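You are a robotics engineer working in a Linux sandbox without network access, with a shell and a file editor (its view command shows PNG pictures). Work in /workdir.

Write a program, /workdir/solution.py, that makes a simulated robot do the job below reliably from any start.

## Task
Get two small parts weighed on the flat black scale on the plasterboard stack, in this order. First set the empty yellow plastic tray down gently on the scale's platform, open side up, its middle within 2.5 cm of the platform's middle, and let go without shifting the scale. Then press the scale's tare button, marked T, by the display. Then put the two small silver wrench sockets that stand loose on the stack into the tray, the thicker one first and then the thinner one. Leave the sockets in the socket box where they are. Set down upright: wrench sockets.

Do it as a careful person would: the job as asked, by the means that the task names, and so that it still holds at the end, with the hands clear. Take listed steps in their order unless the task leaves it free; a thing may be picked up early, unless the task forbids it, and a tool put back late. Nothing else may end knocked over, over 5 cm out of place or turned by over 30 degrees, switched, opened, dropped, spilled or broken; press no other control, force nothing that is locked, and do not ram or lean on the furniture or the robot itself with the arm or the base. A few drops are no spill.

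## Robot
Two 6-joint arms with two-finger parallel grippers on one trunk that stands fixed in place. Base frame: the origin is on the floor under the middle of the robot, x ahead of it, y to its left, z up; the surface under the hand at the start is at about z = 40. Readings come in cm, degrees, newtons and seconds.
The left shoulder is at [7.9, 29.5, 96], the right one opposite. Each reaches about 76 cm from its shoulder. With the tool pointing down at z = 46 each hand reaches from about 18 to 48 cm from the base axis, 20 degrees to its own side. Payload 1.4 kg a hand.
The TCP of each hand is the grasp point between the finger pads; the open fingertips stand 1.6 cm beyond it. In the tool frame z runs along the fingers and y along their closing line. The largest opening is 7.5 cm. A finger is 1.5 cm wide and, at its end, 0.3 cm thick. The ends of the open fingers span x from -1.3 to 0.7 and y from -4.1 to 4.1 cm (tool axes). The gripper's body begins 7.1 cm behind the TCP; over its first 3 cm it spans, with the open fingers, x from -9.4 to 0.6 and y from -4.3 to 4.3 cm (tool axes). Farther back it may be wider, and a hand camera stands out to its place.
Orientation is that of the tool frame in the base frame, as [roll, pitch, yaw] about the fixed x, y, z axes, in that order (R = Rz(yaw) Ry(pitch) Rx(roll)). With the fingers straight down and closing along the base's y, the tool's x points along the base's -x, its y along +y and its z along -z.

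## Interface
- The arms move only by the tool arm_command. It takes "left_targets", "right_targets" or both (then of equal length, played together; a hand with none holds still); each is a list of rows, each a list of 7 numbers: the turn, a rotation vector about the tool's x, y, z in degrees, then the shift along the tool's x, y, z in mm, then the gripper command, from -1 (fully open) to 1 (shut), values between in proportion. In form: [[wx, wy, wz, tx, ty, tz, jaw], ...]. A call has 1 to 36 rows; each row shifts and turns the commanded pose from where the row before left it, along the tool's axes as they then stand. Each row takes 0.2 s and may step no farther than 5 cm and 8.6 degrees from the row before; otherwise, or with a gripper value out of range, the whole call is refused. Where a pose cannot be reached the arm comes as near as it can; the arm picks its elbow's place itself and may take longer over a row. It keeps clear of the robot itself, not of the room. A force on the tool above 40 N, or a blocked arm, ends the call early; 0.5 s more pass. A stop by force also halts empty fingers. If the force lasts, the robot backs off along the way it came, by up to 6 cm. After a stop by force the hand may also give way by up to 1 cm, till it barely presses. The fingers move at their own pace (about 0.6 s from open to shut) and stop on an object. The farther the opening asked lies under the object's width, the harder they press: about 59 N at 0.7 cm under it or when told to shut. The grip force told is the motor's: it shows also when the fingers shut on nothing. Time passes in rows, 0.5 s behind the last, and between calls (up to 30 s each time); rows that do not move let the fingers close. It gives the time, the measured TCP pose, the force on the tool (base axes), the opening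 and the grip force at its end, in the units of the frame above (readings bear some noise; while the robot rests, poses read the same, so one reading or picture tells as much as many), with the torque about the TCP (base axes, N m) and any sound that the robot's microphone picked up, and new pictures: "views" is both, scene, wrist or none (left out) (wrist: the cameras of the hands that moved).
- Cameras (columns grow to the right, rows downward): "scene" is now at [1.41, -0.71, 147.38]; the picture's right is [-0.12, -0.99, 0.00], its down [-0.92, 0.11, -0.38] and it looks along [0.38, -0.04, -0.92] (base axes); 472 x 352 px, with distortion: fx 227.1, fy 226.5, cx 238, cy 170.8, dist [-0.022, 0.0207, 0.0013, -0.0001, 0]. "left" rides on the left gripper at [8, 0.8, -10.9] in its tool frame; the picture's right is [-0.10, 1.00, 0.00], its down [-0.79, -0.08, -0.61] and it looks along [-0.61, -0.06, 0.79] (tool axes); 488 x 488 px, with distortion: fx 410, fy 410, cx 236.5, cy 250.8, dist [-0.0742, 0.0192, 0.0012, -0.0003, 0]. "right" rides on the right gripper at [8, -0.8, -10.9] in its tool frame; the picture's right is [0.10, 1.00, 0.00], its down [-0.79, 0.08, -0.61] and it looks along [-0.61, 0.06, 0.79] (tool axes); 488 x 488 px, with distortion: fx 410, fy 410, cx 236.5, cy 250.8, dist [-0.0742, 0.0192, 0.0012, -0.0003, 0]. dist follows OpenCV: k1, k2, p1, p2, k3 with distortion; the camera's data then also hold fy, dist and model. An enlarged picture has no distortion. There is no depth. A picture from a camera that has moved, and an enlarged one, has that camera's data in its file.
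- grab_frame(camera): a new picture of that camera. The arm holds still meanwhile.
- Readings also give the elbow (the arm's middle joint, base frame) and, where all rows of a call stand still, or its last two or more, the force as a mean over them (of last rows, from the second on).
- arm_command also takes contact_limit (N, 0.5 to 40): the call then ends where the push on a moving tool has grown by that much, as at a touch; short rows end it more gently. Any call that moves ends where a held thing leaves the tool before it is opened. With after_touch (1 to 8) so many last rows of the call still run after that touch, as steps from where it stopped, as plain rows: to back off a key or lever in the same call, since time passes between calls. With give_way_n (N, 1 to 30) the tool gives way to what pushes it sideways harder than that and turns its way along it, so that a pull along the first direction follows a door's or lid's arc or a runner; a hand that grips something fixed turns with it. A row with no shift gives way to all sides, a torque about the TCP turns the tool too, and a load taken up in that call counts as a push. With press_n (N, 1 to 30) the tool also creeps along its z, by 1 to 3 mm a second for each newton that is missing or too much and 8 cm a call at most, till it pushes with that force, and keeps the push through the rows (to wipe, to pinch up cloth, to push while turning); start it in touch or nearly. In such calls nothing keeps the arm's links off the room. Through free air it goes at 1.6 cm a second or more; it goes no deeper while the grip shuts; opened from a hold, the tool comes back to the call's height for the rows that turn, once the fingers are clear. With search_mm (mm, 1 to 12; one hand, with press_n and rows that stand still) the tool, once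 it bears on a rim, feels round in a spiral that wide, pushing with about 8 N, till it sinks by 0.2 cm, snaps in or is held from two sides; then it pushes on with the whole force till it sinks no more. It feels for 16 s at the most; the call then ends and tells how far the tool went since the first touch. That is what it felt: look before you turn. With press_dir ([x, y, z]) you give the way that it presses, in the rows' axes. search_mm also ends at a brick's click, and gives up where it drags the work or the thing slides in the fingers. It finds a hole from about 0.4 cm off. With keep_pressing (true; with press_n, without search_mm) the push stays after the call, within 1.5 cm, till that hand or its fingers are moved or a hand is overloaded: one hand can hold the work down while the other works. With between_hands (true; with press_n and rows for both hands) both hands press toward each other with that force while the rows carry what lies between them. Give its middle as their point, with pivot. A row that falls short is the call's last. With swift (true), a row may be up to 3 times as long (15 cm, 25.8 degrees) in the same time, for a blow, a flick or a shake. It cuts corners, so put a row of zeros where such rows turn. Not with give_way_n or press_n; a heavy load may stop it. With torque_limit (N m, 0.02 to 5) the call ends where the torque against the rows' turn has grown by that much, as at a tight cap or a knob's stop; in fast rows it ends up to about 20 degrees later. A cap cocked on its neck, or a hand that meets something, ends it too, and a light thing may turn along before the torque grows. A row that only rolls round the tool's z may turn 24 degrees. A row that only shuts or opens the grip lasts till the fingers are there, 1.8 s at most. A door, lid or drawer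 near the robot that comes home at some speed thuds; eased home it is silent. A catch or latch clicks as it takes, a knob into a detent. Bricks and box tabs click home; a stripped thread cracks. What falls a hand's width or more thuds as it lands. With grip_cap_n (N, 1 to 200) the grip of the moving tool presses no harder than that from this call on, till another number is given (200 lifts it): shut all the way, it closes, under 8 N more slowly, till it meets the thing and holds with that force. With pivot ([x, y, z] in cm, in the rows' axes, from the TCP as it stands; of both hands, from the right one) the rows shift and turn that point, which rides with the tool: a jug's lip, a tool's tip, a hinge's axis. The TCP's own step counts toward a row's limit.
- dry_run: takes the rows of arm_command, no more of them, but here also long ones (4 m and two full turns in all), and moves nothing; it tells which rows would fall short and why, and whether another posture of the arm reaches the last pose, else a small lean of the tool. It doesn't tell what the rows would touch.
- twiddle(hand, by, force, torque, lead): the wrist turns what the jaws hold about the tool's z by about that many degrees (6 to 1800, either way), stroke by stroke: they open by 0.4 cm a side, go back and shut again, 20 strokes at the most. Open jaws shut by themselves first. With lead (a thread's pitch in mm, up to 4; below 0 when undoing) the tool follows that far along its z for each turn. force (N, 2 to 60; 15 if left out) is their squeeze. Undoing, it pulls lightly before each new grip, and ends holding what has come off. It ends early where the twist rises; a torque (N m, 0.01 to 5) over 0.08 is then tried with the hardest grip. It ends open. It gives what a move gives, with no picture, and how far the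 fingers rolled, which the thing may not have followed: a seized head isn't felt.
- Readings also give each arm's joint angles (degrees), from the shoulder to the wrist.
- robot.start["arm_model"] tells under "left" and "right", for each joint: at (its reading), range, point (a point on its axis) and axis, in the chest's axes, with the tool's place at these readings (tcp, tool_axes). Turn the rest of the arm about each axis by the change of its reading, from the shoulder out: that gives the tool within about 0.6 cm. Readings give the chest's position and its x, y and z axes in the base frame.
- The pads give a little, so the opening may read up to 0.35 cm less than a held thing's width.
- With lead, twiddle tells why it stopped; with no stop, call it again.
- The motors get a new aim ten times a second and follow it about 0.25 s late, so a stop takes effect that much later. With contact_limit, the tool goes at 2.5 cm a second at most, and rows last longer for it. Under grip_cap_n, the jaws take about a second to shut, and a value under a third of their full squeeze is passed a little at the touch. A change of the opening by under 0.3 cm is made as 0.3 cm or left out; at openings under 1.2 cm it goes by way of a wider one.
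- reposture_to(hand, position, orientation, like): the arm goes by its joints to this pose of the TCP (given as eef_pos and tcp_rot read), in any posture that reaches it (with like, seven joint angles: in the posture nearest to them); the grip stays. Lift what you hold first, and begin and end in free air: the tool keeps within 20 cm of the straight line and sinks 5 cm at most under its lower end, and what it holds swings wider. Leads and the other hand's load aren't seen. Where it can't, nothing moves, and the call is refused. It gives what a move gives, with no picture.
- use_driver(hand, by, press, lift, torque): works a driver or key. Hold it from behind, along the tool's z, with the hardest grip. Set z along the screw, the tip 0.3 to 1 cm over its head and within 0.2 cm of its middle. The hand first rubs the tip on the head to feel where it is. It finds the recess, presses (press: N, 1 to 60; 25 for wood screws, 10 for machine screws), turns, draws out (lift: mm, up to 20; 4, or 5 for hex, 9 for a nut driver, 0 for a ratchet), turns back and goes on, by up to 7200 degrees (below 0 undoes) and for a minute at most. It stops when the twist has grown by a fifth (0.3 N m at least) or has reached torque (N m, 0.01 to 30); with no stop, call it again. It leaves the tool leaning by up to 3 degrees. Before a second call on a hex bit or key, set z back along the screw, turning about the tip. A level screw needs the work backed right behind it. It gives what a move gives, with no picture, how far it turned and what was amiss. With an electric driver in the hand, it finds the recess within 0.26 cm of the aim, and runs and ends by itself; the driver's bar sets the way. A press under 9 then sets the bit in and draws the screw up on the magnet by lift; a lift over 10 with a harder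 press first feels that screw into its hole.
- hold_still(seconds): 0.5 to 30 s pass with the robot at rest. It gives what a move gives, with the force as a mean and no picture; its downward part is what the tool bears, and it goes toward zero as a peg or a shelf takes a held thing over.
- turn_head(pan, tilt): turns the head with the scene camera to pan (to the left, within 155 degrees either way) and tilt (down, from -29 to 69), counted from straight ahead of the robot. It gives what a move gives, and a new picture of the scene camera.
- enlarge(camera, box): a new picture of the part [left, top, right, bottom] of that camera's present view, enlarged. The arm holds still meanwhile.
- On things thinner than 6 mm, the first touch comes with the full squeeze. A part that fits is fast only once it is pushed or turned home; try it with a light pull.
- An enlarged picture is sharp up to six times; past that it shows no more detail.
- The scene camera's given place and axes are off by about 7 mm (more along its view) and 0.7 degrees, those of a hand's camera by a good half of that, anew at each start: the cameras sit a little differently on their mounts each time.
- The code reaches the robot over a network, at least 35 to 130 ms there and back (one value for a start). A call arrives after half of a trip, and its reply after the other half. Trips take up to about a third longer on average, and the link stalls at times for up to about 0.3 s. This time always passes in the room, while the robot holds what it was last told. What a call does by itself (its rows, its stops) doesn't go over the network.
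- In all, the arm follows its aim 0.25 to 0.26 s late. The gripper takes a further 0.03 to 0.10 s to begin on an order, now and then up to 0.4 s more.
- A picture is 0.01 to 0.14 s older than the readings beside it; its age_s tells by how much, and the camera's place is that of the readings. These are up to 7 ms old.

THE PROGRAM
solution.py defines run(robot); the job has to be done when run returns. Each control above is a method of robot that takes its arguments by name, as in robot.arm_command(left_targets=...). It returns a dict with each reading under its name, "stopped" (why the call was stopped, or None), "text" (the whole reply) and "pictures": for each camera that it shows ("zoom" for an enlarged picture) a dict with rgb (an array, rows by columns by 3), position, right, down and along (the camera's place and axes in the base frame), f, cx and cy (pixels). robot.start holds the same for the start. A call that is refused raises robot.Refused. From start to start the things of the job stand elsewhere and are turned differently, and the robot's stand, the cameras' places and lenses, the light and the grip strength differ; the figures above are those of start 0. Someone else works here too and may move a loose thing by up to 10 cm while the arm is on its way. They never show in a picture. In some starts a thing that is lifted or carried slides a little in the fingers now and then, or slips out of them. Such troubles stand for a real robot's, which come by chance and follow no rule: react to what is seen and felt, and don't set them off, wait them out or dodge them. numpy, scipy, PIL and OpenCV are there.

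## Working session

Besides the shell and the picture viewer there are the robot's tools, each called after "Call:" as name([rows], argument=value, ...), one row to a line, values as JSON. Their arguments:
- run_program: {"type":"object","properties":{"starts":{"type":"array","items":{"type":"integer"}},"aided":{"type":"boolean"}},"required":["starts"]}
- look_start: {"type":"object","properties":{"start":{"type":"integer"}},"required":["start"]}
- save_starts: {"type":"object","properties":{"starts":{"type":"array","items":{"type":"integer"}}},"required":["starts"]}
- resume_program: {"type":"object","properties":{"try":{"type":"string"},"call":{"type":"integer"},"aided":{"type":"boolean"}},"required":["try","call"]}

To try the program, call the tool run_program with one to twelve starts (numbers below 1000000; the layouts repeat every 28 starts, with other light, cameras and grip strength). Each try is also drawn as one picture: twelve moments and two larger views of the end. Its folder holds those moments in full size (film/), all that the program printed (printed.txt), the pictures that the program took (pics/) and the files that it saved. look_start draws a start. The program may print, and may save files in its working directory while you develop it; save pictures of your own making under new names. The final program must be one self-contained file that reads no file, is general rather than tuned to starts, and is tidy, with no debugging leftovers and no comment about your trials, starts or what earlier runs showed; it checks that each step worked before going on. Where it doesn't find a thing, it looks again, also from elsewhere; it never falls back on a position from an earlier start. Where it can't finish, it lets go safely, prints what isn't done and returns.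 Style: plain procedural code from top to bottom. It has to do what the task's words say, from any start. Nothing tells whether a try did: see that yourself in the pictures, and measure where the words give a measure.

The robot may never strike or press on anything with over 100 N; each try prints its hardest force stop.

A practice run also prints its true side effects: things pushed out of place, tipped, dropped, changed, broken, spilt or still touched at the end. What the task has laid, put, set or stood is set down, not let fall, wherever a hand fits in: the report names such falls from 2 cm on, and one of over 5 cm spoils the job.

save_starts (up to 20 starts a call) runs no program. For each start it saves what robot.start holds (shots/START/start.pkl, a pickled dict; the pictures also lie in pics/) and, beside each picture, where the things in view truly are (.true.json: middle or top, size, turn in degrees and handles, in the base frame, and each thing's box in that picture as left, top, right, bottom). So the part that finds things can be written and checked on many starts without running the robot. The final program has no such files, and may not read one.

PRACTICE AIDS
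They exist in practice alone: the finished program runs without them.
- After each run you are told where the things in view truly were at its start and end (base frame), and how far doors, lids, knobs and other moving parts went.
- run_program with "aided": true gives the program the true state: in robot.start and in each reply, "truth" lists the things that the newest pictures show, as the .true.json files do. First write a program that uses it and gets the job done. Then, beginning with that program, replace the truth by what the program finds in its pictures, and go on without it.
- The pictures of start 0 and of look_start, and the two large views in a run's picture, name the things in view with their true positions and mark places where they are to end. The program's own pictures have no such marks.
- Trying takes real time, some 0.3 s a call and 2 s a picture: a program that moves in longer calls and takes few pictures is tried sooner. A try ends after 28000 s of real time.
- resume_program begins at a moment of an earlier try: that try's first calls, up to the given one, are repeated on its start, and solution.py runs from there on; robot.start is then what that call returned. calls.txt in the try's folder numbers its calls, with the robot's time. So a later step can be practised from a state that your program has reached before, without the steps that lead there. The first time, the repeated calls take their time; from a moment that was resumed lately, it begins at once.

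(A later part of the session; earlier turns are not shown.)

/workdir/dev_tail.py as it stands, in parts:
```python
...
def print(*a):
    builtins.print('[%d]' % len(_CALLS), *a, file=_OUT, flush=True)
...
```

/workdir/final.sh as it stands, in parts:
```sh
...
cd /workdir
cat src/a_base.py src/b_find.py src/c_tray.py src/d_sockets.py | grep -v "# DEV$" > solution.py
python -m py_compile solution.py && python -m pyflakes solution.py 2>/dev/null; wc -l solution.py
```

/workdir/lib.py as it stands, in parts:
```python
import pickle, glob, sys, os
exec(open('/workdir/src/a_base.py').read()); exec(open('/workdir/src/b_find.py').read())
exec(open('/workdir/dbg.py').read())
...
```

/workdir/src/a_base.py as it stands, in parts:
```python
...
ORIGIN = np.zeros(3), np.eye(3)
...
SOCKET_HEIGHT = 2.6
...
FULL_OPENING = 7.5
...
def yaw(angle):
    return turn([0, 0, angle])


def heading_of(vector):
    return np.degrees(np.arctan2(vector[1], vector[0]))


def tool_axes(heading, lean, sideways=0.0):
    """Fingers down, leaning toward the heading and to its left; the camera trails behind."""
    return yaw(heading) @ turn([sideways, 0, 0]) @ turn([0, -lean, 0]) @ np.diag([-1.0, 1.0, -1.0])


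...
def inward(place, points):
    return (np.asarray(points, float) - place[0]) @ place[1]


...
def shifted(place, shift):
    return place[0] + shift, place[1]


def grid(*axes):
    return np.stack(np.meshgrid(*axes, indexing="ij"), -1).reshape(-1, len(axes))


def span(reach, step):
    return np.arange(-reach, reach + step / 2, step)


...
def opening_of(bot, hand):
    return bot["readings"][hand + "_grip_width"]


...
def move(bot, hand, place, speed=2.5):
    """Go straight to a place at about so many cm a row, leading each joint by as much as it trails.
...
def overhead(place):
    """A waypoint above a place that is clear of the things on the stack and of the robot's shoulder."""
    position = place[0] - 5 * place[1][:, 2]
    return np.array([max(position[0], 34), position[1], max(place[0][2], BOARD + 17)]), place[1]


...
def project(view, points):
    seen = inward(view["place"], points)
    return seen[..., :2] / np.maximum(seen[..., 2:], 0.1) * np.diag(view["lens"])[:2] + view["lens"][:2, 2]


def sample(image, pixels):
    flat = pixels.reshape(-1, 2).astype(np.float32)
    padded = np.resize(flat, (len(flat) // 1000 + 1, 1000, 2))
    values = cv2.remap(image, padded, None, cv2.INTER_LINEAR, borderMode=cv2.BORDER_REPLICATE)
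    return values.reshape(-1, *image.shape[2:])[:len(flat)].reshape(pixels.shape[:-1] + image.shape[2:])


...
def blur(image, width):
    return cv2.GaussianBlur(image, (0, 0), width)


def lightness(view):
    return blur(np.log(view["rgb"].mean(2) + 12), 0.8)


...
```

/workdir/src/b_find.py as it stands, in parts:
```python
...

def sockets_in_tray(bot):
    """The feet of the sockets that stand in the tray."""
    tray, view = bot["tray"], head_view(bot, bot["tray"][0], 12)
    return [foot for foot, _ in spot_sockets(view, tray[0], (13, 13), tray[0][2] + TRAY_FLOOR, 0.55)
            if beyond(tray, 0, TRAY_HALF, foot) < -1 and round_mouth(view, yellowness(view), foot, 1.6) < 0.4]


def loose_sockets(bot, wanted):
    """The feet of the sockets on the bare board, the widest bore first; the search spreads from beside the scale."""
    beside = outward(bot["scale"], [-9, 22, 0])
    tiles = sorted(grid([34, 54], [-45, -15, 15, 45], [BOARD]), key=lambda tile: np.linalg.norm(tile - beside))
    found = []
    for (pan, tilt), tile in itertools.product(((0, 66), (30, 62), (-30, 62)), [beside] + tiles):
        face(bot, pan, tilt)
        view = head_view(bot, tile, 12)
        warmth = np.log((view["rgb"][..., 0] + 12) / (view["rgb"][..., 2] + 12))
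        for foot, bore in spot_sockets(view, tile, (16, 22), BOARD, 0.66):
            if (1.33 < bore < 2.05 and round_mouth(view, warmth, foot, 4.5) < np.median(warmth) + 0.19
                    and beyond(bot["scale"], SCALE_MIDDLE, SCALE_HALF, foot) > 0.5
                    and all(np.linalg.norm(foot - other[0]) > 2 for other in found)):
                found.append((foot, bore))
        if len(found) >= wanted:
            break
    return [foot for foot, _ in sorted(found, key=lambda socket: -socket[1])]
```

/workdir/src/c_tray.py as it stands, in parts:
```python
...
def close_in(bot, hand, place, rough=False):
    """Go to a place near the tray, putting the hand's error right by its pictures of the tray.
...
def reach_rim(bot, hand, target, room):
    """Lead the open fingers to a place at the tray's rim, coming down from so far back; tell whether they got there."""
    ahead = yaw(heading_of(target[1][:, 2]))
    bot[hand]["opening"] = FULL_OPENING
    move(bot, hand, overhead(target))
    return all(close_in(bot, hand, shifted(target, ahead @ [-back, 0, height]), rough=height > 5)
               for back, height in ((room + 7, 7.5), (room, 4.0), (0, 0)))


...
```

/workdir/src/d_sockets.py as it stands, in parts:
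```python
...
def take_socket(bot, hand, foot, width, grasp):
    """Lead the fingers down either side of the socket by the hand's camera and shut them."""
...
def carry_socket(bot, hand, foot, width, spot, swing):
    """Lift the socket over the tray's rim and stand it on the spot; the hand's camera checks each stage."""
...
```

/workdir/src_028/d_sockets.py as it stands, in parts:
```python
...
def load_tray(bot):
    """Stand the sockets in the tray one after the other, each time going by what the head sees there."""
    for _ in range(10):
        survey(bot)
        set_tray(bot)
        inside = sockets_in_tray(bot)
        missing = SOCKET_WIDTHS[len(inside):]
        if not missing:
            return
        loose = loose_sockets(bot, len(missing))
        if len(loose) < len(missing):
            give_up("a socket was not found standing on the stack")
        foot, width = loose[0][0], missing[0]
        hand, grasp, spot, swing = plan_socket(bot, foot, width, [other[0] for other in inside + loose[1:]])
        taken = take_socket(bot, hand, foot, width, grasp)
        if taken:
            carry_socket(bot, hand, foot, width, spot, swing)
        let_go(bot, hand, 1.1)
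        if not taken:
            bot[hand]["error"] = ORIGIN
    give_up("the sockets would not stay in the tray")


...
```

```bash
cd /workdir && cat src/d_sockets.py; cat src/x_swap.py; cat t_rim.py; cat dbg.py dev_tail.py; cat summ.py
```

```text
# ---------------------------------------------------------------- the sockets

def clearance(bot, place, width, others):
    """The least distance from the hand, open round a socket, to the scale, the tray's walls and the other sockets."""
    edge = np.concatenate([np.linspace(a, b, 3, endpoint=False) for a, b in zip(FINGER, FINGER[1:])])
    edge = np.r_[edge, [[-1.95, 0.5, 0.25], [-2.8, 1.0, -1.5], [0.6, 2.0, -3.7], [0.6, 2.9, -5.5]]] + [0, width / 2 + 0.6, 0]
    points = outward(place, np.r_[edge, edge * [1, -1, 1], grid([6, 8, 10], [-2.5, 0, 2.5], [-9.0])])
    things = [(beyond(bot["scale"], SCALE_MIDDLE, SCALE_HALF, points), PLATFORM - 0.5),
              (np.abs(beyond(bot["tray"], 0, TRAY_HALF - 0.15, points)) - 0.15, bot["tray"][0][2] + TRAY_HEIGHT)]
    things += [(np.linalg.norm((points - foot)[:, :2], axis=1) - SOCKET_WIDTHS[0] / 2, foot[2] + SOCKET_HEIGHT)
               for foot in others]
    return min(np.maximum(aside, points[:, 2] - top).min() for aside, top in things)


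def socket_grasp(foot, heading, lean):
    axes = tool_axes(heading, lean)
    return foot + 1.9 * UP - axes @ PAD, axes


def plan_socket(bot, foot, width, others):
    """Choose a hand, its place at the socket, a spot in the tray and how far the hand swings on the way."""
    spots = outward(bot["tray"], grid(span(4.0, 0.5), span(6.0, 0.5), [TRAY_FLOOR]))
    spots = [spot for spot in spots if all(np.linalg.norm(spot - other) > 4.0 for other in others)]
    headings = sorted(range(-90, 91, 15), key=abs)
    margins = [(spare, room) for rooms in ((0.4, 0.15), (-0.3,)) for spare in SPARES[1:] for room in rooms]
    for (spare, room), hand, lean in itertools.product(margins, SIDE, (18, 24, 30, 36, 41)):
        grasps = ((heading, socket_grasp(foot, heading, lean)) for heading in headings)
        heading, grasp = next(((heading, grasp) for heading, grasp in grasps if clearance(bot, grasp, width, others) > room
                               and reachable(bot, hand, grasp, spare)), (None, None))
        spots.sort(key=lambda spot: np.linalg.norm(spot - bot[hand]["shoulder"]))
        for last in () if grasp is None else (0, -15 * SIDE[hand], -30 * SIDE[hand]):
            spot = next((spot for spot in spots if clearance(bot, socket_grasp(spot, last, lean), width, others) > room + 0.3), None)
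            if spot is not None and reachable(bot, hand, socket_grasp(spot, last, lean), spare):
                print('socket plan', spare, room, hand, lean, heading, inward(bot["tray"], spot).round(1), last)  # DEV
                return hand, grasp, spot, last - heading
    give_up("a socket lies out of reach")


def see_socket(bot, hand, guess, width, reach):
    corners = outward(guess, grid([-1, 1], [-1, 1], [0]) * (reach + 1.5) + SOCKET_HEIGHT / 2 * UP)
    return follow_socket(hand_view(bot, hand, corners), guess, width, reach)


def holds_socket(bot, hand, width):
    return abs(opening_of(bot, hand) - width) < 0.6


def take_socket(bot, hand, foot, width, grasp):
    """Lead the fingers down either side of the socket by the hand's camera and shut them."""
    socket = foot, np.eye(3)
    bot[hand]["opening"] = width + 1.2
    upright = socket_grasp(foot, heading_of(grasp[1][:, 2]), 18)
    stops = [shifted(upright, -13 * upright[1][:, 2])] + [shifted(grasp, height * UP) for height in (6.0, 3.0, 2.6)]
    move(bot, hand, overhead(upright))
    for stop, reach in zip(stops, (4.0, 2.0, 1.0, 0.6)):
        seen = move(bot, hand, stop, 1.2) and see_socket(bot, hand, socket, width, reach)
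        if not seen:
            return False
        shift = outward(seen, 1.9 * UP) - outward(socket, 1.9 * UP)
        if np.linalg.norm(shift) > reach + 0.8:
            return False
        align(bot, hand, shifted(socket, shift), socket)
        print('socket', shift.round(2), error_of(bot, hand), 'off', (hand_place(bot, hand)[0] - grasp[0]).round(2))  # DEV
        if reach < 1.5 and np.linalg.norm((hand_place(bot, hand)[0] - grasp[0])[:2]) < 0.25:
            break
    if not move(bot, hand, grasp, 0.6):
        return False
    seen = see_socket(bot, hand, socket, width, 0.6)  # DEV
    print('at socket', seen and (outward(seen, 1.9 * UP) - outward(socket, 1.9 * UP)).round(2), (hand_place(bot, hand)[0] - grasp[0]).round(2))  # DEV
    grip(bot, hand, 0.0, grip_cap_n=200)
    return holds_socket(bot, hand, width)


def carry_socket(bot, hand, foot, width, spot, swing):
    """Lift the socket over the tray's rim and stand it on the spot; the hand's camera checks each stage."""
    hold = relative((foot, np.eye(3)), hand_place(bot, hand))
    above = bot["tray"][0][2] + TRAY_HEIGHT + 1.8
    last = spot + yielding(bot, hand, spot)
    stops = [(np.r_[foot[:2], above], np.eye(3)), (np.r_[last[:2], above], yaw(swing)), (last, yaw(swing))]
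    trail = []
    for index, stop in enumerate(stops):
        trail.append(read_place(bot, hand))
        arrived = close_in(bot, hand, compose(stop, hold)) if index == 1 else move(bot, hand, compose(stop, hold), 0.7)
        if not holds_socket(bot, hand, width):
            return
        if not arrived:
            retrace(bot, hand, trail)
            return
        print('held', compose(hand_place(bot, hand), relative(hold, ORIGIN))[0].round(2), opening_of(bot, hand), robot_truth(bot) and true_sockets())  # DEV
    lower(bot, hand, compose((spot, yaw(swing)), hold), 0.25)
    print('down', spot.round(2), robot_truth(bot), true_sockets())  # DEV


def load_tray(bot):
    """Stand the sockets in the tray one after the other, each time going by what the head sees there.

    A socket that feels thinner in the grip than the one that is due is left standing for later.
    """
    felt, searches = [], 0
    for _ in range(10):
        survey(bot)
        set_tray(bot)
        inside = sockets_in_tray(bot)
        missing = SOCKET_WIDTHS[len(inside):]
        if not missing:
            return
        loose = loose_sockets(bot, len(missing))
        if len(loose) < len(missing):
            searches += 1
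            if searches > 1:
                give_up("a socket was not found standing on the stack")
            continue
        widths = [min([width for place, width in felt if np.linalg.norm(place - foot) < 2], default=np.inf) for foot in loose]
        foot, width = loose.pop(np.argmax(widths)), missing[0]
        hand, grasp, spot, swing = plan_socket(bot, foot, width, inside + loose)
        if not take_socket(bot, hand, foot, width, grasp):
            bot[hand]["error"] = ORIGIN
        elif opening_of(bot, hand) < width - 0.31 and max(widths) == np.inf:
            felt.append((foot, opening_of(bot, hand)))
        else:
            carry_socket(bot, hand, foot, width, spot, swing)
        let_go(bot, hand, 1.1)
    give_up("the sockets would not stay in the tray")


# ---------------------------------------------------------------- the job

def look_round(bot):
    for hand in SIDE:
        calibrate(bot, hand)
        park(bot, hand)
    find_scale(bot)
    survey(bot)


def clear_off(bot):
    """Set down whatever a hand still holds, and take both hands away."""
    for hand in SIDE:
        try:
            if bot[hand]["opening"] == 0 and opening_of(bot, hand) > 0.08:
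                press_down(bot, hand, 2, 20)
            let_go(bot, hand, 1.1)
        except bot["robot"].Refused as refusal:
            print("The %s hand could not be taken away: %s" % (hand, refusal))


def run(robot):
    bot = get_ready(robot)
    steps = [(look_round, "finding the scale and the tray"), (set_tray, "setting the tray on the scale"),
             (tare, "pressing the tare button"), (load_tray, "putting both sockets into the tray")]
    for index, (step, _) in enumerate(steps):
        try:
            step(bot)
        except (Stuck, robot.Refused) as trouble:
            clear_off(bot)
            print("Stopped: %s. Not done: %s." % (trouble, ", ".join(name for _, name in steps[index:])))
            return
    print("Done: the tray stands on the tared scale with both sockets in it.")

_loose = loose_sockets
def loose_sockets(bot, wanted):
    found = _loose(bot, wanted)
    return found[::-1] if int(abs(bot["robot"].start["left_eef_pos"][0]) * 100) % 2 else found
from lib import *
R=pickle.load(open('holes.pkl','rb'))
if not os.path.exists('rims.pkl'):
    data=[]
    for run in sorted({r[0] for r in R}):
        S=[r for r in R if r[0]==run and not r[2] and r[4][3]>0.7 and r[4][2]>1.42 and r[4][1]>14 and r[4][5]<0.19]
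        if not S: continue
        c=min(r[1] for r in S); S=[r for r in S if r[1]==c]
        if len(S)!=2: continue
        v=[v for v in views(run) if v['call']==c][0]
        S.sort(key=lambda r:-r[4][0])   # the thick one stands farther off in every layout
        data.append((run,{k:v[k] for k in ('rgb','lens','place')},[np.r_[r[4][:2],40] for r in S],[r[4][2] for r in S]))
    pickle.dump(data,open('rims.pkl','wb'))
data=pickle.load(open('rims.pkl','rb'))
def rim(view,foot,mode):
    light=lightness(view); pixel=inward(view['place'],foot)[2]/view['lens'][0,0]
    if mode=='ridge': image=np.tanh((light-blur(light,0.25/pixel))/0.15)
    if mode=='ridge2': image=np.tanh((light-blur(light,0.4/pixel))/0.2)
    if mode=='glit': image=glitter(view,5,3)
    widths=np.arange(1.5,2.9,0.03); shifts=grid(span(0.3,0.05),span(0.3,0.05),[0])
    a=np.radians(np.arange(0,360,10)); ring=np.c_[np.cos(a),np.sin(a),0*a]/2
    def at(w): return sample(image,project(view,foot+SOCKET_HEIGHT*UP+shifts[:,None,None]+w[:,None,None]*ring)).mean(2)
    s=at(widths) if mode!='glit' else at(widths-0.25)-at(widths+0.25)
    p=s.max(0); return np.average(widths,weights=np.maximum(p-0.8*p.max(),0))
for mode in ('bore','ridge','ridge2','glit'):
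    W=np.array([d[3] if mode=='bore' else [rim(d[1],f,mode) for f in d[2]] for d in data]); D=W[:,0]-W[:,1]
    print(mode,len(W),W.mean(0),W.std(0),'diff %.3f +- %.3f min %.3f'%(D.mean(),D.std(),D.min()),np.sort(D)[:5],W[:,0].min(),W[:,1].max())
# appended in development only: overlays of every fit
import os
OVER=[]
_fit=fit
def fit(view,image,shape,place,spread,reaches,least):
    p,s=_fit(view,image,shape,place,spread,reaches,least)
    im=np.clip((view['rgb'][:,:,::-1]/255.)**.7*255,0,255).astype(np.uint8).copy()
    for pl,col in ((place,(255,200,0)),(p,(0,0,255))):
        for q in outline(view,shape,pl,6.0)[1]: cv2.circle(im,tuple(np.int32(np.round(q))),1,col,-1)
    cv2.putText(im,'%d c%d s=%.2f'%(len(OVER),len(globals().get('_CALLS',[])),s),(3,18),0,0.6,(0,255,0),2)
    OVER.append(im)
    return p,s


# ---- development wrapper
import pickle, traceback, time, builtins
_OUT = open('out.txt', 'w')
np.set_printoptions(suppress=True, linewidth=200)
_CALLS, _NOTES = [], []
def print(*a):
    builtins.print('[%d]' % len(_CALLS), *a, file=_OUT, flush=True)
def _fmt(v): return np.round(v, 2).tolist()
class _Proxy:
    def __init__(s, r): s._r = r; s.start = r.start; s.Refused = r.Refused
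    def __getattr__(s, name):
        def call(**k):
            r = getattr(s._r, name)(**k)
            _CALLS.append((name, k, r))
            if name == 'arm_command':
                h = 'left' if 'left_targets' in k else 'right'
                _MOVES.append(dict(call=len(_CALLS), hand=h, rows=k[h + '_targets'], options={a: b for a, b in k.items() if 'targets' not in a}, read={a: b for a, b in r.items() if a not in ('pictures', 'truth')}))
                extra = [l for l in r['text'].split('\n') if not l.startswith(('left_', 'right_', 'time', 'chest', 'head', 'truth')) and 'allow a turn' not in l]
                builtins.print('   .%d' % len(_CALLS), r['time'], h[0], len(k[h + '_targets']), {a: (b if a != 'press_dir' else '') for a, b in k.items() if 'targets' not in a} or '', r[h + '_eef_pos'], 'F', r[h + '_force'], 'w', r[h + '_grip_width'], r[h + '_gripper_force'], r['stopped'] or '', extra or '', file=_OUT, flush=True)
            return r
        return call
_hand_view, _head_view = hand_view, head_view
_VIEWS = []
def hand_view(bot, hand, points=None):
    v = _hand_view(bot, hand, points)
    _VIEWS.append(dict(v, rgb=v['rgb'].astype(np.uint8), cam=hand, call=len(_CALLS), tool=hand_place(bot, hand), error=bot[hand]['error'], points=points, opening=opening_of(bot, hand), truth=_CALLS[-1][2].get('truth')))
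    return v
def head_view(bot, middle, half):
    v = _head_view(bot, middle, half)
    _VIEWS.append(dict(v, rgb=v['rgb'].astype(np.uint8), cam='scene', call=len(_CALLS), middle=middle, half=half, truth=_CALLS[-1][2].get('truth')))
    return v
def _things(name):
    for c in _CALLS[::-1]:
        f = [t for t in c[2].get('truth') or [] if t['name'] == name and 'centre' in t]
        if f: return f
    return []
def true_tray():
    return ['TRUE'] + [(t['centre'], t['yaw'], t['foot_top_z']) for t in _things('tees tray')]
def true_sockets():
    return ['TRUE'] + [(t['size'][0], t['centre'], t.get('foot_top_z')) for t in _things('wrench socket')]
def robot_truth(bot):
    if bot['robot'].start.get('truth'): bot['robot'].grab_frame(camera='scene')
    return true_tray()
def error_of(bot, hand):
    return 'err', bot[hand]['error'][0].round(2).tolist(), turn_vector(bot[hand]['error'][1]).round(1).tolist()
def true_button():
    return [t.get('now') for t in _things('mixing scale tare button')]
_move = move
def move(bot, hand, place, speed=2.5):
    ok = _move(bot, hand, place, speed)
    d = relative(place, hand_place(bot, hand))
    builtins.print('        miss', (hand_place(bot, hand)[0] - place[0]).round(2), turn_vector(d[1]).round(1), file=_OUT)
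    return ok
_MOVES, _BOT = [], []
_get_ready = get_ready
def get_ready(robot):
    _BOT.append(_get_ready(robot))
    return _BOT[0]
_run = run
def run(robot):
    try:
        _run(_Proxy(robot))
    except Exception:
        builtins.print(traceback.format_exc()[-600:]); print(traceback.format_exc())
    pickle.dump(_VIEWS, open('views.pkl', 'wb'))
    pickle.dump((_MOVES, {a: b for a, b in robot.start.items() if a != 'pictures'}), open('moves.pkl', 'wb'))
    os.makedirs('over', exist_ok=True)
    for i, im in enumerate(OVER):
        cv2.imwrite('over_%03d.jpg' % i, im)
import sys,glob,re
for d in sorted(glob.glob('runs/%s_start*'%sys.argv[1]),key=lambda s:int(s.split('start')[1])):
    t=open(d+'/out.txt').read(); L=t.split('\n'); out=[]
    for i,l in enumerate(L):
        if 'socket plan' in l: out.append('plan '+' '.join(l.split('socket plan')[1].split()))
        elif 'tray in scale' in l: x='T'+''.join(re.findall(r'\[[^\]]*\]',l)[1:2]).replace(' 0.  ]',']').replace('  ',' '); out+=[x] if not out or out[-1][0]!='T' else []
        elif re.match(r'\[\d+\] down',l):
            m=[x for x in L[:i] if x.startswith('        miss')][-1]; out.append('down z%+.2f'%float(re.findall(r'-?\d+\.\d*',m)[2]))
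        elif 'pressed' in l: out.append('press')
        elif l.startswith('   .') and re.search(r'left the|slip|stopp|force|blocked|thud|short|Force|FORCE',l.split(' w ')[-1]): out.append('!!'+l.split()[0]+' '+l.split(' w ')[-1][:110])
        elif 'Done' in l or 'Stuck' in l or 'Error' in l or 'Not done' in l or 'Stopped' in l: out.append(l[:100])
    print(d[9:],' | '.join(out))
```

```bash
cd /workdir && python - <<'EOF'
import re
def sub(path, old, new):
    t=open(path).read(); assert t.count(old)==1,(path,old,t.count(old)); open(path,'w').write(t.replace(old,new))
sub('src/c_tray.py','''    ahead = yaw(heading_of(target[1][:, 2]))
    bot[hand]["opening"] = FULL_OPENING
    move(bot, hand, overhead(target))
    return all(close_in(bot, hand, shifted(target, ahead @ [-back, 0, height]), rough=height > 5)
               for back, height in ((room + 7, 7.5), (room, 4.0), (0, 0)))
''','''    heading = heading_of(target[1][:, 2])
    lookout = target[0] + yaw(heading) @ [-room - 7, 0, 7.5], tool_axes(heading, 20)
    bot[hand]["opening"] = FULL_OPENING
    move(bot, hand, overhead((lookout[0] + yaw(heading) @ [5, 0, 0], lookout[1])))
    return (close_in(bot, hand, lookout, rough=True)
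            and close_in(bot, hand, shifted(target, yaw(heading) @ [-room, 0, 4.0])) and close_in(bot, hand, target))
''')
sub('src/b_find.py','''def sockets_in_tray(bot):''','''def rim_width(view, foot):
    """The width of the bright ring at a socket's mouth."""
    light, pixel = lightness(view), inward(view["place"], foot)[2] / view["lens"][0, 0]
    ridges = np.tanh((light - blur(light, 0.25 / pixel)) / 0.15)
    widths, angles = np.arange(1.5, 2.9, 0.03), np.radians(np.arange(0, 360, 10))
    rings = widths[:, None, None] / 2 * np.c_[np.cos(angles), np.sin(angles), 0 * angles]
    middles = foot + grid(span(0.3, 0.05), span(0.3, 0.05), [SOCKET_HEIGHT])
    scores = sample(ridges, project(view, middles[:, None, None] + rings)).mean(2).max(0)
    return np.average(widths, weights=np.maximum(scores - scores.max() + 0.2 * abs(scores.max()), 1e-9))


def sockets_in_tray(bot):''')
sub('src/b_find.py','''the widest bore first;''','''the thickest first;''')
sub('src/b_find.py','''                found.append((foot, bore))
''','''                found.append((foot, rim_width(view, foot)))
                print('loose', foot.round(1), round(bore, 2), round(found[-1][1], 2))  # DEV
''')
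sub('src/d_sockets.py','''        if not take_socket(bot, hand, foot, width, grasp):
            bot[hand]["error"] = ORIGIN
        elif opening_of(bot, hand) < width - 0.31 and max(widths) == np.inf:
            felt.append((foot, opening_of(bot, hand)))
        else:
            carry_socket(bot, hand, foot, width, spot, swing)
''','''        taken = take_socket(bot, hand, foot, width, grasp)
        if 1.5 < opening_of(bot, hand) < width - 0.31 and max(widths) == np.inf:
            felt.append((foot, opening_of(bot, hand)))
        elif taken:
            carry_socket(bot, hand, foot, width, spot, swing)
        else:
            bot[hand]["error"] = ORIGIN
''')
EOF
./build.sh src/a_base.py src/b_find.py src/c_tray.py src/d_sockets.py src/x_swap.py; sed -n 1,60p lib.py
```

```text
import pickle, glob, sys, os
exec(open('/workdir/src/a_base.py').read()); exec(open('/workdir/src/b_find.py').read())
exec(open('/workdir/dbg.py').read())
from mont import mont
np.set_printoptions(suppress=True, linewidth=200, precision=2)
def views(run):
    V = pickle.load(open(run + '/views.pkl', 'rb'))
    for v in V: v['rgb'] = v['rgb'].astype(np.float32)
    return V
def things(v, name):
    return [t for t in v['truth'] or [] if t['name'] == name]
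def bgr(v, g=0.7):
    return np.clip((v['rgb'][:, :, ::-1] / 255.) ** g * 255, 0, 255).astype(np.uint8).copy()
```

```bash
cd /workdir && python - <<'EOF'
import glob,re,numpy as np
rows=[]
for d in sorted(glob.glob('runs/02[5-9]_start*')):
    try: L=open(d+'/out.txt').read().split('\n')
    except: continue
    first=False
    for l in L:
        if 'socket plan' in l: first=True; hand=l.split()[5]
        elif first and re.match(r'\[\d+\] socket \[',l):
            n=[float(x) for x in re.findall(r'-?\d+\.\d*',l.split('socket')[1])]
            rows.append((d,hand,np.linalg.norm(n[:3]),np.linalg.norm(n[3:6]),n[:3])); first=False
a=np.array([r[2:4] for r in rows]); print(len(a)); print(np.sort(a[:,0])[-12:].round(1)); print(np.sort(a[:,1])[-12:].round(1))
for r in sorted(rows,key=lambda r:-r[3])[:6]: print(r)
EOF
```

```text
51
[2.  2.3 3.  3.1 3.1 3.2 3.2 3.2 3.2 3.3 3.3 3.7]
[2.9 3.  3.1 3.1 3.1 3.2 3.2 3.2 3.2 3.3 3.3 3.8]
('runs/029_start158', 'left', np.float64(3.746278153047368), np.float64(3.8435010081955228), [2.69, -0.44, -2.57])
('runs/029_start164', 'left', np.float64(3.28969603459043), np.float64(3.287430607632654), [0.14, -1.12, -3.09])
('runs/029_start164', 'left', np.float64(3.2585579632714836), np.float64(3.2571306390748282), [0.15, -1.11, -3.06])
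('runs/029_start164', 'left', np.float64(3.234346920167965), np.float64(3.2318725222384628), [0.19, -1.0, -3.07])
('runs/029_start164', 'left', np.float64(3.222995501082805), np.float64(3.2285135898738293), [0.15, -1.06, -3.04])
('runs/029_start164', 'left', np.float64(3.19859344087366), np.float64(3.199218654609278), [0.09, -1.05, -3.02])
```

```bash
cd /workdir && python - <<'EOF'
def sub(path, old, new):
    t=open(path).read(); assert t.count(old)==1,(path,old,t.count(old)); open(path,'w').write(t.replace(old,new))
sub('src/d_sockets.py','''        if 1.5 < opening_of(bot, hand) < width - 0.31 and max(widths) == np.inf:
            felt.append((foot, opening_of(bot, hand)))
        elif taken:
''','''        too_thin = 1.5 < opening_of(bot, hand) < width - 0.31 and max(widths) == np.inf
        if too_thin:
            felt.append((foot, opening_of(bot, hand)))
        if taken and not too_thin:
''')
EOF
./build.sh src/a_base.py src/b_find.py src/c_tray.py src/d_sockets.py src/x_swap.py; python - <<'EOF'
import sys; sys.path.insert(0,'/workdir')
import os; os.chdir('/workdir')
from lib import *
data=pickle.load(open('rims.pkl','rb'))
W=np.array([[rim_width(d[1],f) for f in d[2]] for d in data]); print(W.mean(0),W.std(0),(W[:,0]-W[:,1]).min())
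EOF
```

```text
[2.21 2.  ] [0.03 0.02] 0.1340640804228328
```

Call:
run_program(starts=[80,164], aided=true)

```text
start 80: the program ran to its end; ended at 307 s after 194 calls; force stops 0; side effects: none; picture: runs/030_start80/film.png
truly, at the start (base frame, cm): tees tray middle [48.7, -23.6, 42.2], turned -178.0 degrees; mixing scale pan top [54.0, 3.2, 41.8], turned -178.0 degrees; mixing scale tare button middle [48.3, 13.4, 41.9], slid to -0.0 (shut 0.0, open 0.2); wrench socket middle [53.0, 21.5, 41.3], turned 99.0 degrees; tees tray top [48.7, -23.6, 40.3], turned -178.0 degrees; wrench socket middle [40.1, 28.7, 41.3], turned 47.0 degrees; mixing scale middle [54.0, 5.0, 40.9], turned -178.0 degrees; battery pack middle [58.4, -57.9, 43.8], turned -176.0 degrees; grey wire offcut middle [57.9, 37.7, 40.7]; twin and earth drum middle [49.2, 49.0, 45.5], turned -150.0 degrees
truly, at the end (base frame, cm): tees tray middle [53.7, 2.1, 44.0], turned -179.0 degrees; mixing scale pan top [54.0, 3.2, 41.8], turned -178.0 degrees; mixing scale tare button middle [48.2, 13.4, 41.9], slid to -0.0 (shut 0.0, open 0.2); wrench socket middle [50.3, 7.3, 43.5], turned 104.0 degrees; tees tray top [53.7, 2.1, 42.1], turned -179.0 degrees; wrench socket middle [50.3, 2.9, 43.5], turned 44.0 degrees; twin and earth drum middle [49.2, 49.0, 45.5], turned -150.0 degrees; battery pack middle [58.4, -57.9, 43.8], turned -176.0 degrees; grey wire offcut middle [57.9, 37.7, 40.7]
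truly, parts that move: mixing scale tare button slides from 0 (shut) to 2 (open) mm: -0 at the start, -0 to 2 on the way, -0 at the end; angle grinder switch slides from 0 (shut) to 12 (open) mm: 0 at the start, 0 to 0 on the way, 0 at the end; bare grinder spindle turns from 0 (shut) to 360 (open) degrees: -0 at the start, -0 to -0 on the way, -0 at the end; black tool case lid turns from 0 (shut) to 105 (open) degrees: -0 at the start, -0 to -0 on the way, -0 at the end

start 164: the program ran to its end; ended at 203 s after 128 calls; force stops 0; side effects: none; picture: runs/030_start164/film.png
truly, at the start (base frame, cm): tees tray middle [48.7, -23.6, 42.2], turned -178.0 degrees; mixing scale pan top [54.1, 3.2, 41.8], turned -178.0 degrees; mixing scale tare button middle [48.3, 13.4, 41.9], slid to -0.0 (shut 0.0, open 0.2); wrench socket middle [53.0, 21.5, 41.3], turned 99.0 degrees; tees tray top [48.7, -23.6, 40.3], turned -178.0 degrees; wrench socket middle [40.1, 28.7, 41.3], turned 47.0 degrees; mixing scale middle [54.0, 5.0, 40.9], turned -178.0 degrees; grey wire offcut middle [57.9, 37.7, 40.7]; twin and earth drum middle [49.2, 49.0, 45.5], turned -150.0 degrees
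truly, at the end (base frame, cm): tees tray middle [53.9, 1.9, 44.0], turned -178.0 degrees; mixing scale pan top [54.1, 3.2, 41.8], turned -178.0 degrees; mixing scale tare button middle [48.3, 13.4, 41.9], slid to -0.0 (shut 0.0, open 0.2); wrench socket middle [50.6, 7.2, 43.5], turned 96.0 degrees; tees tray top [53.9, 1.9, 42.1], turned -178.0 degrees; wrench socket middle [50.6, 2.5, 43.5], turned 47.0 degrees; twin and earth drum middle [49.2, 49.0, 45.5], turned -150.0 degrees; battery pack middle [58.4, -57.9, 43.8], turned -176.0 degrees; grey wire offcut middle [57.9, 37.7, 40.7]
truly, parts that move: mixing scale tare button slides from 0 (shut) to 2 (open) mm: -0 at the start, -0 to 2 on the way, -0 at the end; angle grinder switch slides from 0 (shut) to 12 (open) mm: 0 at the start, 0 to 0 on the way, 0 at the end; black tool case lid turns from 0 (shut) to 105 (open) degrees: -0 at the start, -0 to -0 on the way, -0 at the end
```

```bash
cd /workdir && python summ.py 030; grep -h "loose\|at socket" runs/030_start*/out.txt; python t_miss.py 30 | grep start
```

```text
start80 T[ -6.24 -26.61 -1.8 ] | down z+0.43 | T[-0.12 -0.99 ] | press | T[-0.13 -0.99 ] | press | T[-0.12 -1.  ] | press | T[-0.11 -1.  ] | press | T[-0.11 -1.  ] | press | T[-0.12 -1.  ] | plan 2.5 0.15 left 36 0 [-4. 6. 0.4] 0 | T[-0.11 -1.  ] | plan 1.9 0.4 left 36 -15 [-3.5 5.5 0.4] 0 | down z+0.13 | T[-0.27 -1.  ] | plan 0.0 0.4 left 36 0 [-3.5 1. 0.4] 0 | down z+0.23 | T[-0.5 -1.03 ] | [194] Done: the tray stands on the tared scale with both sockets in it.
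start164 T[ -6.22 -26.59 -1.8 ] | down z+0.25 | T[-0.2 -1.23 ] | press | T[-0.19 -1.23 ] | plan 1.9 0.4 left 36 0 [-3. 5.5 0.4] -15 | T[-0.19 -1.23 ] | plan 1.9 0.4 left 36 0 [-3.5 5.5 0.4] 0 | down z+0.29 | T[-0.3 -1.21 ] | plan 0.0 0.4 left 36 0 [-3.5 1. 0.4] 0 | down z+0.46 | T[-0.29 -1.21 ] | [128] Done: the tray stands on the tared scale with both sockets in it.
[55] loose [40.9 29.4 40. ] 1.62 2.01
[55] loose [53.7 22.1 40. ] 1.76 2.25
[64] at socket None [ 0.21 -0.05  0.25]
[73] loose [40.8 29.2 40. ] 1.57 2.0
[73] loose [53.7 22.1 40. ] 1.76 2.25
[82] at socket [ 0.06 -0.05  0.08] [-0.01 -0.02 -0.05]
[100] loose [40.8 29.2 40. ] 1.57 2.0
[111] at socket None [ 0.14  0.07 -0.06]
[121] loose [41.4 27.7 40. ] 1.54 1.95
[121] loose [54.2 20.4 40. ] 1.71 2.21
[130] at socket None [0.19 0.09 0.17]
[139] loose [41.4 27.8 40. ] 1.51 1.97
[139] loose [54.2 20.4 40. ] 1.72 2.21
[150] at socket [ 0.12 -0.1   0.02] [-0.11  0.09 -0.28]
[168] loose [41.4 27.8 40. ] 1.51 1.97
[177] at socket None [ 0.01 -0.16 -0.02]
030_start80 61 l [18.4, 103.6, 0.0, 73.6, -34.3, 91.2, 21.3] miss [-1.6  0.5 -1.7] F [ 2.4 -0.9 -3.6] [32.2, 21.3, 89.78] ['[140.0, -90.0]']
030_start80 89 l [17.8, 102.1, 0.0, 75.4, -31.8, 87.7, 20.4] miss [-1.3  0.4 -1.6] F [ 2.5 -0.4 -4.9] [32.51, 21.51, 90.5] ['140.0, -100.0]']
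030_start80 103 l [19.0, 102.6, 0.0, 74.6, -31.4, 89.6, 21.6] miss [-1.6  0.5 -1.9] F [ 2.8  0.5 -6.5] [32.29, 21.0, 90.2] ['[140.0, -90.0]']
030_start80 115 l [17.9, 101.2, 0.0, 72.4, -19.8, 87.0, 22.2] miss [-1.3  0.4 -2. ] F [ 0.4 -0.4 -4.2] [32.5, 21.39, 90.89] ['[140.0, -90.0]']
```

View /workdir/runs/030_start80/film.png

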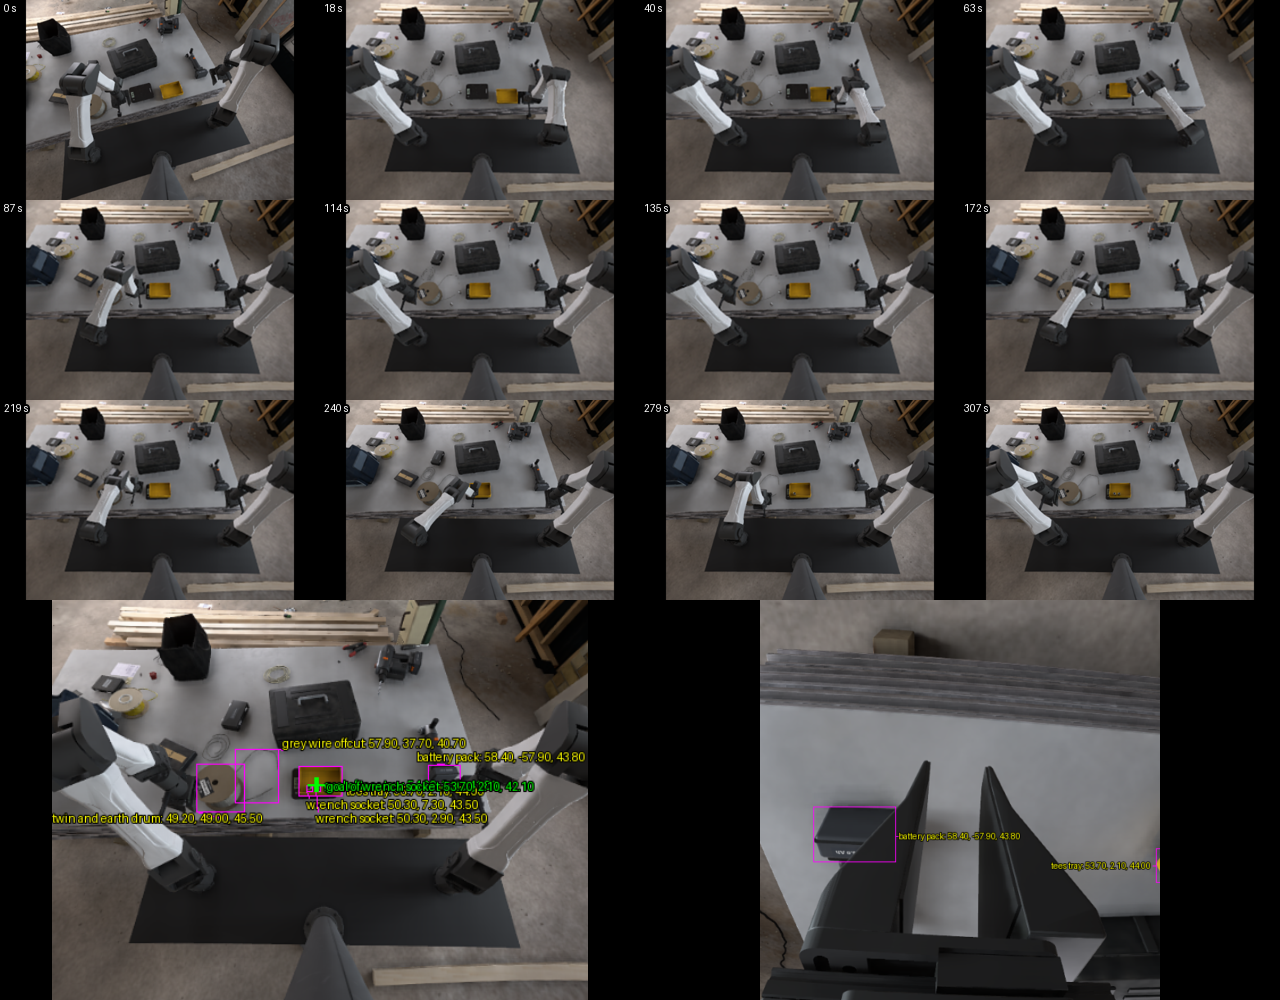

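```bash
cd /workdir && awk '/button plan/{p=1} /loose/{p=0} p' runs/030_start80/out.txt | grep -v "tray support" | cut -c1-200 | head -120
```

```text
[52] button plan 3.2 33 left
   .53 72.7 l 16  [46.2, 13.87, 56.97] F [-1.7, 1.3, 3.7] w 0.0 36.9  
        miss [-0.23  0.01 -0.03] [-0.1  0.2  0. ]
   .54 74.9 l 8  [43.26, 12.8, 50.7] F [-1.2, 1.5, 5.5] w 0.0 36.6  
        miss [ 0.09 -0.16 -0.07] [-0.   0.2  0.2]
[55] on tray ('err', [-1.72, -0.92, -1.95], [-0.5, 2.7, -2.0])
[55] button 0.62 ('err', [-1.72, -1.33, -1.84], [-0.5, 2.7, -2.0]) off [-5.45 -0.9   9.64]
   .56 79.0 l 16  [49.36, 13.42, 44.21] F [-0.8, 0.1, 1.6] w 0.0 36.5  
        miss [ 0.45 -0.29  0.18] [ 0.5 -0.6 -0.1]
[57] on tray ('err', [-0.38, -1.17, -2.08], [0.2, 2.9, -1.6])
[57] button 0.64 ('err', [-0.37, -1.49, -2.01], [0.2, 2.9, -1.6]) off [-0.74 -0.56  2.56]
   .58 80.5 l 4  [50.34, 13.94, 42.87] F [-0.9, 0.2, 2.8] w 0.0 36.8  
        miss [ 0.25 -0.08  0.2 ] [ 0.3 -0.7  0.1]
[59] on tray ('err', [0.04, -1.87, -2.0], [0.4, 3.0, -1.7])
[59] button 0.7 ('err', [-0.06, -1.36, -2.06], [0.4, 3.0, -1.7]) off [-0.03  0.02  1.03]
   .60 82.4 l 6 {'press_n': 3, 'press_dir': ''} [50.96, 13.77, 42.65] F [-5.2, 0.5, 9.9] w 0.0 37.0  
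[60] pressed [ 0.57 -0.14  0.8 ] 0
   .61 84.4 l 7  [49.34, 14.3, 43.94] F [2.4, -0.9, -3.6] w 0.0 36.7  
        miss [-1.55  0.51 -1.68] [-0.9  2.1 -0. ]
   .62 87.2 l 11  [46.63, 15.22, 55.09] F [1.4, -0.8, -3.5] w 0.0 36.7  
        miss [-0.03  0.    0.04] [-0.   0.1  0.1]
   .63 90.3 l 13  [30.26, 46.27, 70.1] F [0.3, -0.3, -2.3] w 0.0 36.5  
        miss [ 0.17 -0.1   0.15] [ 0.3 -0.3 -0.3]
[64] tray in scale [-0.13 -0.99  0.  ] 0.7 ['TRUE', ([54.1, 2.1, 44.0], -178.0, [41.8, 46.3])]
[64] display 0.91 4.75
[64] button plan 3.2 33 left
   .65 94.4 l 16  [46.4, 13.9, 57.04] F [-2.2, 1.2, 4.0] w 0.0 37.1  
        miss [-0.04  0.04  0.04] [ 0.  -0.1  0.5]
   .66 96.6 l 8  [43.07, 12.91, 50.78] F [0.1, -0.1, 4.6] w 0.0 37.5  
        miss [-0.11 -0.05  0.01] [-0.1 -0.1 -0. ]
[67] on tray ('err', [-1.66, -1.11, -1.94], [-0.9, 2.4, -2.2])
[67] button 0.62 ('err', [-1.71, -1.45, -1.82], [-0.9, 2.4, -2.2]) off [-5.65 -0.9   9.73]
   .68 100.5 l 16  [49.0, 13.77, 43.99] F [-1.8, 0.3, 3.9] w 0.0 36.6  
        miss [ 0.13 -0.07 -0.04] [ 0.1  0.1 -0.2]
[69] on tray ('err', [-0.28, -1.16, -2.15], [-0.5, 2.5, -2.1])
   .70 101.6 l 2  [50.19, 13.72, 44.37] F [1.2, -0.5, -5.3] w 0.0 36.6  
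        miss [-0.04  0.04 -0.29] [-0.3 -0.   0.1]
[71] on tray ('err', [-0.55, -1.15, -1.52], [1.0, 2.8, -0.9])
[71] button 0.68 ('err', [-0.54, -1.06, -1.55], [1.0, 2.8, -0.9]) off [0.53 0.06 2.36]
   .72 102.8 l 2  [50.41, 13.64, 43.5] F [-4.0, 2.3, 7.6] w 0.0 37.1  
        miss [ 0.75 -0.04  0.48] [ 0.2 -0.8  0.1]
[73] on tray ('err', [-0.59, -0.96, -1.8], [0.4, 2.4, -1.8])
[73] button 0.73 ('err', [-0.62, -1.28, -1.71], [0.4, 2.4, -1.8]) off [ 0.72 -0.22  1.69]
   .74 103.9 l 2  [49.98, 13.65, 42.74] F [-0.2, 0.1, 1.4] w 0.0 37.0  
        miss [ 0.29 -0.19  0.24] [ 0.2 -0.5 -0.3]
[75] on tray ('err', [-0.06, -1.74, -1.77], [0.8, 2.7, -1.1])
[75] button 0.7 ('err', [-0.13, -1.22, -1.86], [0.8, 2.7, -1.1]) off [-0.19 -0.16  0.77]
   .76 105.8 l 6 {'press_n': 4, 'press_dir': ''} [50.58, 13.52, 42.68] F [-5.5, 1.5, 8.2] w 0.0 37.0  
[76] pressed [ 0.39 -0.29  0.7 ] 0
   .77 107.8 l 7  [49.44, 13.8, 44.43] F [2.0, -0.6, -4.7] w 0.0 36.8  
        miss [-1.1   0.27 -1.23] [-0.5  1.5  0.2]
   .78 110.6 l 11  [46.64, 14.83, 55.18] F [1.5, 0.3, -3.8] w 0.0 37.0  
        miss [-0.1   0.09 -0.01] [-0.   0.1 -0. ]
   .79 113.8 l 13  [30.03, 46.05, 70.33] F [-0.7, -0.9, -4.2] w 0.0 37.0  
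        miss [ 0.05 -0.2   0.18] [-0.1 -0.  -0.1]
[80] tray in scale [-0.12 -1.    0.  ] 0.7 ['TRUE', ([54.1, 2.1, 44.0], -178.0, [41.8, 46.3])]
[80] display 0.89 4.7
[80] button plan 3.2 33 left
   .81 117.7 l 16  [46.57, 14.12, 57.21] F [-2.2, 1.8, 3.6] w 0.0 36.6  
        miss [0.14 0.26 0.21] [ 0.2 -0.1  0.5]
   .82 119.9 l 8  [43.14, 12.83, 50.75] F [-0.3, 1.5, 3.0] w 0.0 37.1  
        miss [-0.02 -0.13 -0.02] [-0.1  0.1 -0.1]
[83] on tray ('err', [-1.16, -1.81, -1.17], [-3.7, -0.8, -2.6])
[83] button 0.66 ('err', [-1.13, -2.22, -1.07], [-3.7, -0.8, -2.6]) off [-5.63 -1.95  8.96]
   .84 123.8 l 16  [49.14, 14.6, 44.84] F [-3.1, 0.2, 4.3] w 0.0 36.6  
        miss [ 0.23 -0.13  0.11] [-0.1 -0.7 -0.6]
[85] on tray ('err', [-0.77, -1.41, -0.86], [-1.6, -0.5, -1.6])
[85] button 0.68 ('err', [-0.79, -1.18, -0.91], [-1.6, -0.5, -1.6]) off [0.09 0.8  2.53]
   .86 125.1 l 3  [48.98, 13.84, 43.23] F [-2.5, 0.7, 4.2] w 0.0 36.8  
        miss [-0.05  0.01 -0.1 ] [0.3 0.1 0.6]
[87] on tray ('err', [-0.55, -1.84, -0.78], [-1.2, -0.6, -2.1])
[87] button 0.66 ('err', [-0.68, -1.21, -0.87], [-1.2, -0.6, -2.1]) off [-0.12 -0.04  0.82]
   .88 127.1 l 6 {'press_n': 6, 'press_dir': ''} [49.38, 13.69, 42.75] F [-4.3, 3.3, 9.0] w 0.0 36.8  
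[88] pressed [ 0.27 -0.19  0.34] 0
   .89 129.0 l 7  [48.08, 14.12, 44.11] F [2.5, -0.4, -4.9] w 0.0 36.7  
        miss [-1.27  0.42 -1.65] [-0.5  1.2 -0. ]
   .90 131.8 l 11  [45.29, 15.28, 55.64] F [2.1, -1.2, -4.7] w 0.0 37.0  
        miss [-0.11  0.21 -0.02] [-0.4  0.8 -0.1]
   .91 135.0 l 13  [29.55, 46.11, 71.27] F [-0.9, -1.2, -2.1] w 0.0 36.6  
        miss [ 0.21 -0.09  0.17] [ 0.3 -0.1 -0.6]
[92] tray in scale [-0.11 -1.    0.  ] 0.7 ['TRUE', ([54.1, 2.1, 44.0], -178.0, [41.8, 46.3])]
[92] display 0.91 4.7
[92] button plan 3.2 33 left
   .93 139.0 l 16  [46.06, 13.81, 57.0] F [-1.2, -0.2, 2.7] w 0.0 37.3  
        miss [-0.33 -0.05  0.  ] [0.  0.3 0.4]
   .94 141.1 l 8  [43.16, 12.85, 50.8] F [-0.4, 1.4, 3.5] w 0.0 36.9  
        miss [ 0.03 -0.11  0.03] [0.1 0.1 0.4]
[95] on tray ('err', [-1.19, -1.74, -1.15], [-3.5, -0.7, -2.5])
[95] button 0.68 ('err', [-1.17, -2.15, -1.05], [-3.5, -0.7, -2.5]) off [-5.54 -1.87  8.99]
   .96 145.1 l 16  [48.85, 14.57, 44.82] F [-2.4, -0.1, 4.6] w 0.0 37.1  
        miss [ 0.03 -0.1   0.07] [-0.1 -0.5 -0.4]
[97] on tray ('err', [-0.8, -1.38, -0.89], [-1.4, -0.4, -1.6])
[97] button 0.64 ('err', [-0.79, -1.44, -0.87], [-1.4, -0.4, -1.6]) off [-0.16  0.51  2.54]
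   .98 146.6 l 4  [48.95, 14.06, 43.32] F [-1.7, 0.8, 5.1] w 0.0 36.7  
        miss [-0.02 -0.03  0.02] [0.5 0.3 0.4]
[99] on tray ('err', [-0.6, -1.88, -0.72], [-1.1, -0.5, -2.0])
[99] button 0.89 ('err', [-0.77, -0.91, -0.89], [-1.1, -0.5, -2.0]) off [-0.03  0.48  0.9 ]
   .100 147.8 l 2  [49.02, 13.49, 43.14] F [-1.6, 2.4, 5.3] w 0.0 36.8  
        miss [ 0.04 -0.11  0.01] [-0.3 -0.2 -0. ]
[101] on tray ('err', [-0.74, -1.08, -0.86], [-0.2, -0.3, -1.2])
[101] button 0.79 ('err', [-0.81, -0.96, -0.84], [-0.2, -0.3, -1.2]) off [ 0.1  -0.16  0.7 ]
   .102 149.7 l 6 {'press_n': 9, 'press_dir': ''} [49.69, 13.21, 42.74] F [-5.1, 3.6, 12.6] w 0.0 36.6  
[102] pressed [ 0.75 -0.43  0.31] 0
   .103 151.6 l 7  [48.07, 13.73, 43.89] F [2.8, 0.5, -6.5] w 0.0 37.4  
        miss [-1.58  0.51 -1.86] [-0.7  1.5 -0. ]
   .104 154.6 l 12  [45.0, 14.73, 55.54] F [0.9, -0.2, -3.7] w 0.0 36.6  
        miss [-0.39  0.06 -0.15] [-0.5  0.7 -0.1]
   .105 157.8 l 13  [29.25, 45.76, 71.46] F [-0.9, -1.0, -1.2] w 0.0 36.5  
        miss [ 0.06 -0.21  0.29] [-0.3  0.3 -0.3]
[106] tray in scale [-0.11 -1.    0.  ] 0.6 ['TRUE', ([54.1, 2.1, 44.0], -178.0, [41.8, 46.3])]
[106] display 0.86 4.75
[106] button plan 3.2 27 left
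   .107 161.8 l 16  [46.7, 14.1, 57.08] F [-1.6, 1.9, 3.2] w 0.0 36.9  
        miss [-0.26  0.18  0.08] [0.1 0.3 0.4]
   .108 163.7 l 7  [43.12, 12.86, 50.81] F [-0.6, 0.2, 4.8] w 0.0 36.7  
        miss [-0.13 -0.1   0.01] [-0.   0.  -0.2]
[109] on tray ('err', [-1.46, -1.05, 0.28], [1.2, -1.6, -0.7])
[109] button 0.97 ('err', [-1.62, -0.78, 0.28], [1.2, -1.6, -0.7]) off [-4.54 -0.71  7.66]
   .110 167.3 l 14  [47.84, 13.49, 46.27] F [-3.8, 1.4, 4.7] w 0.0 36.8  
        miss [ 0.19 -0.1   0.07] [-0.1 -0.5 -0.4]
```

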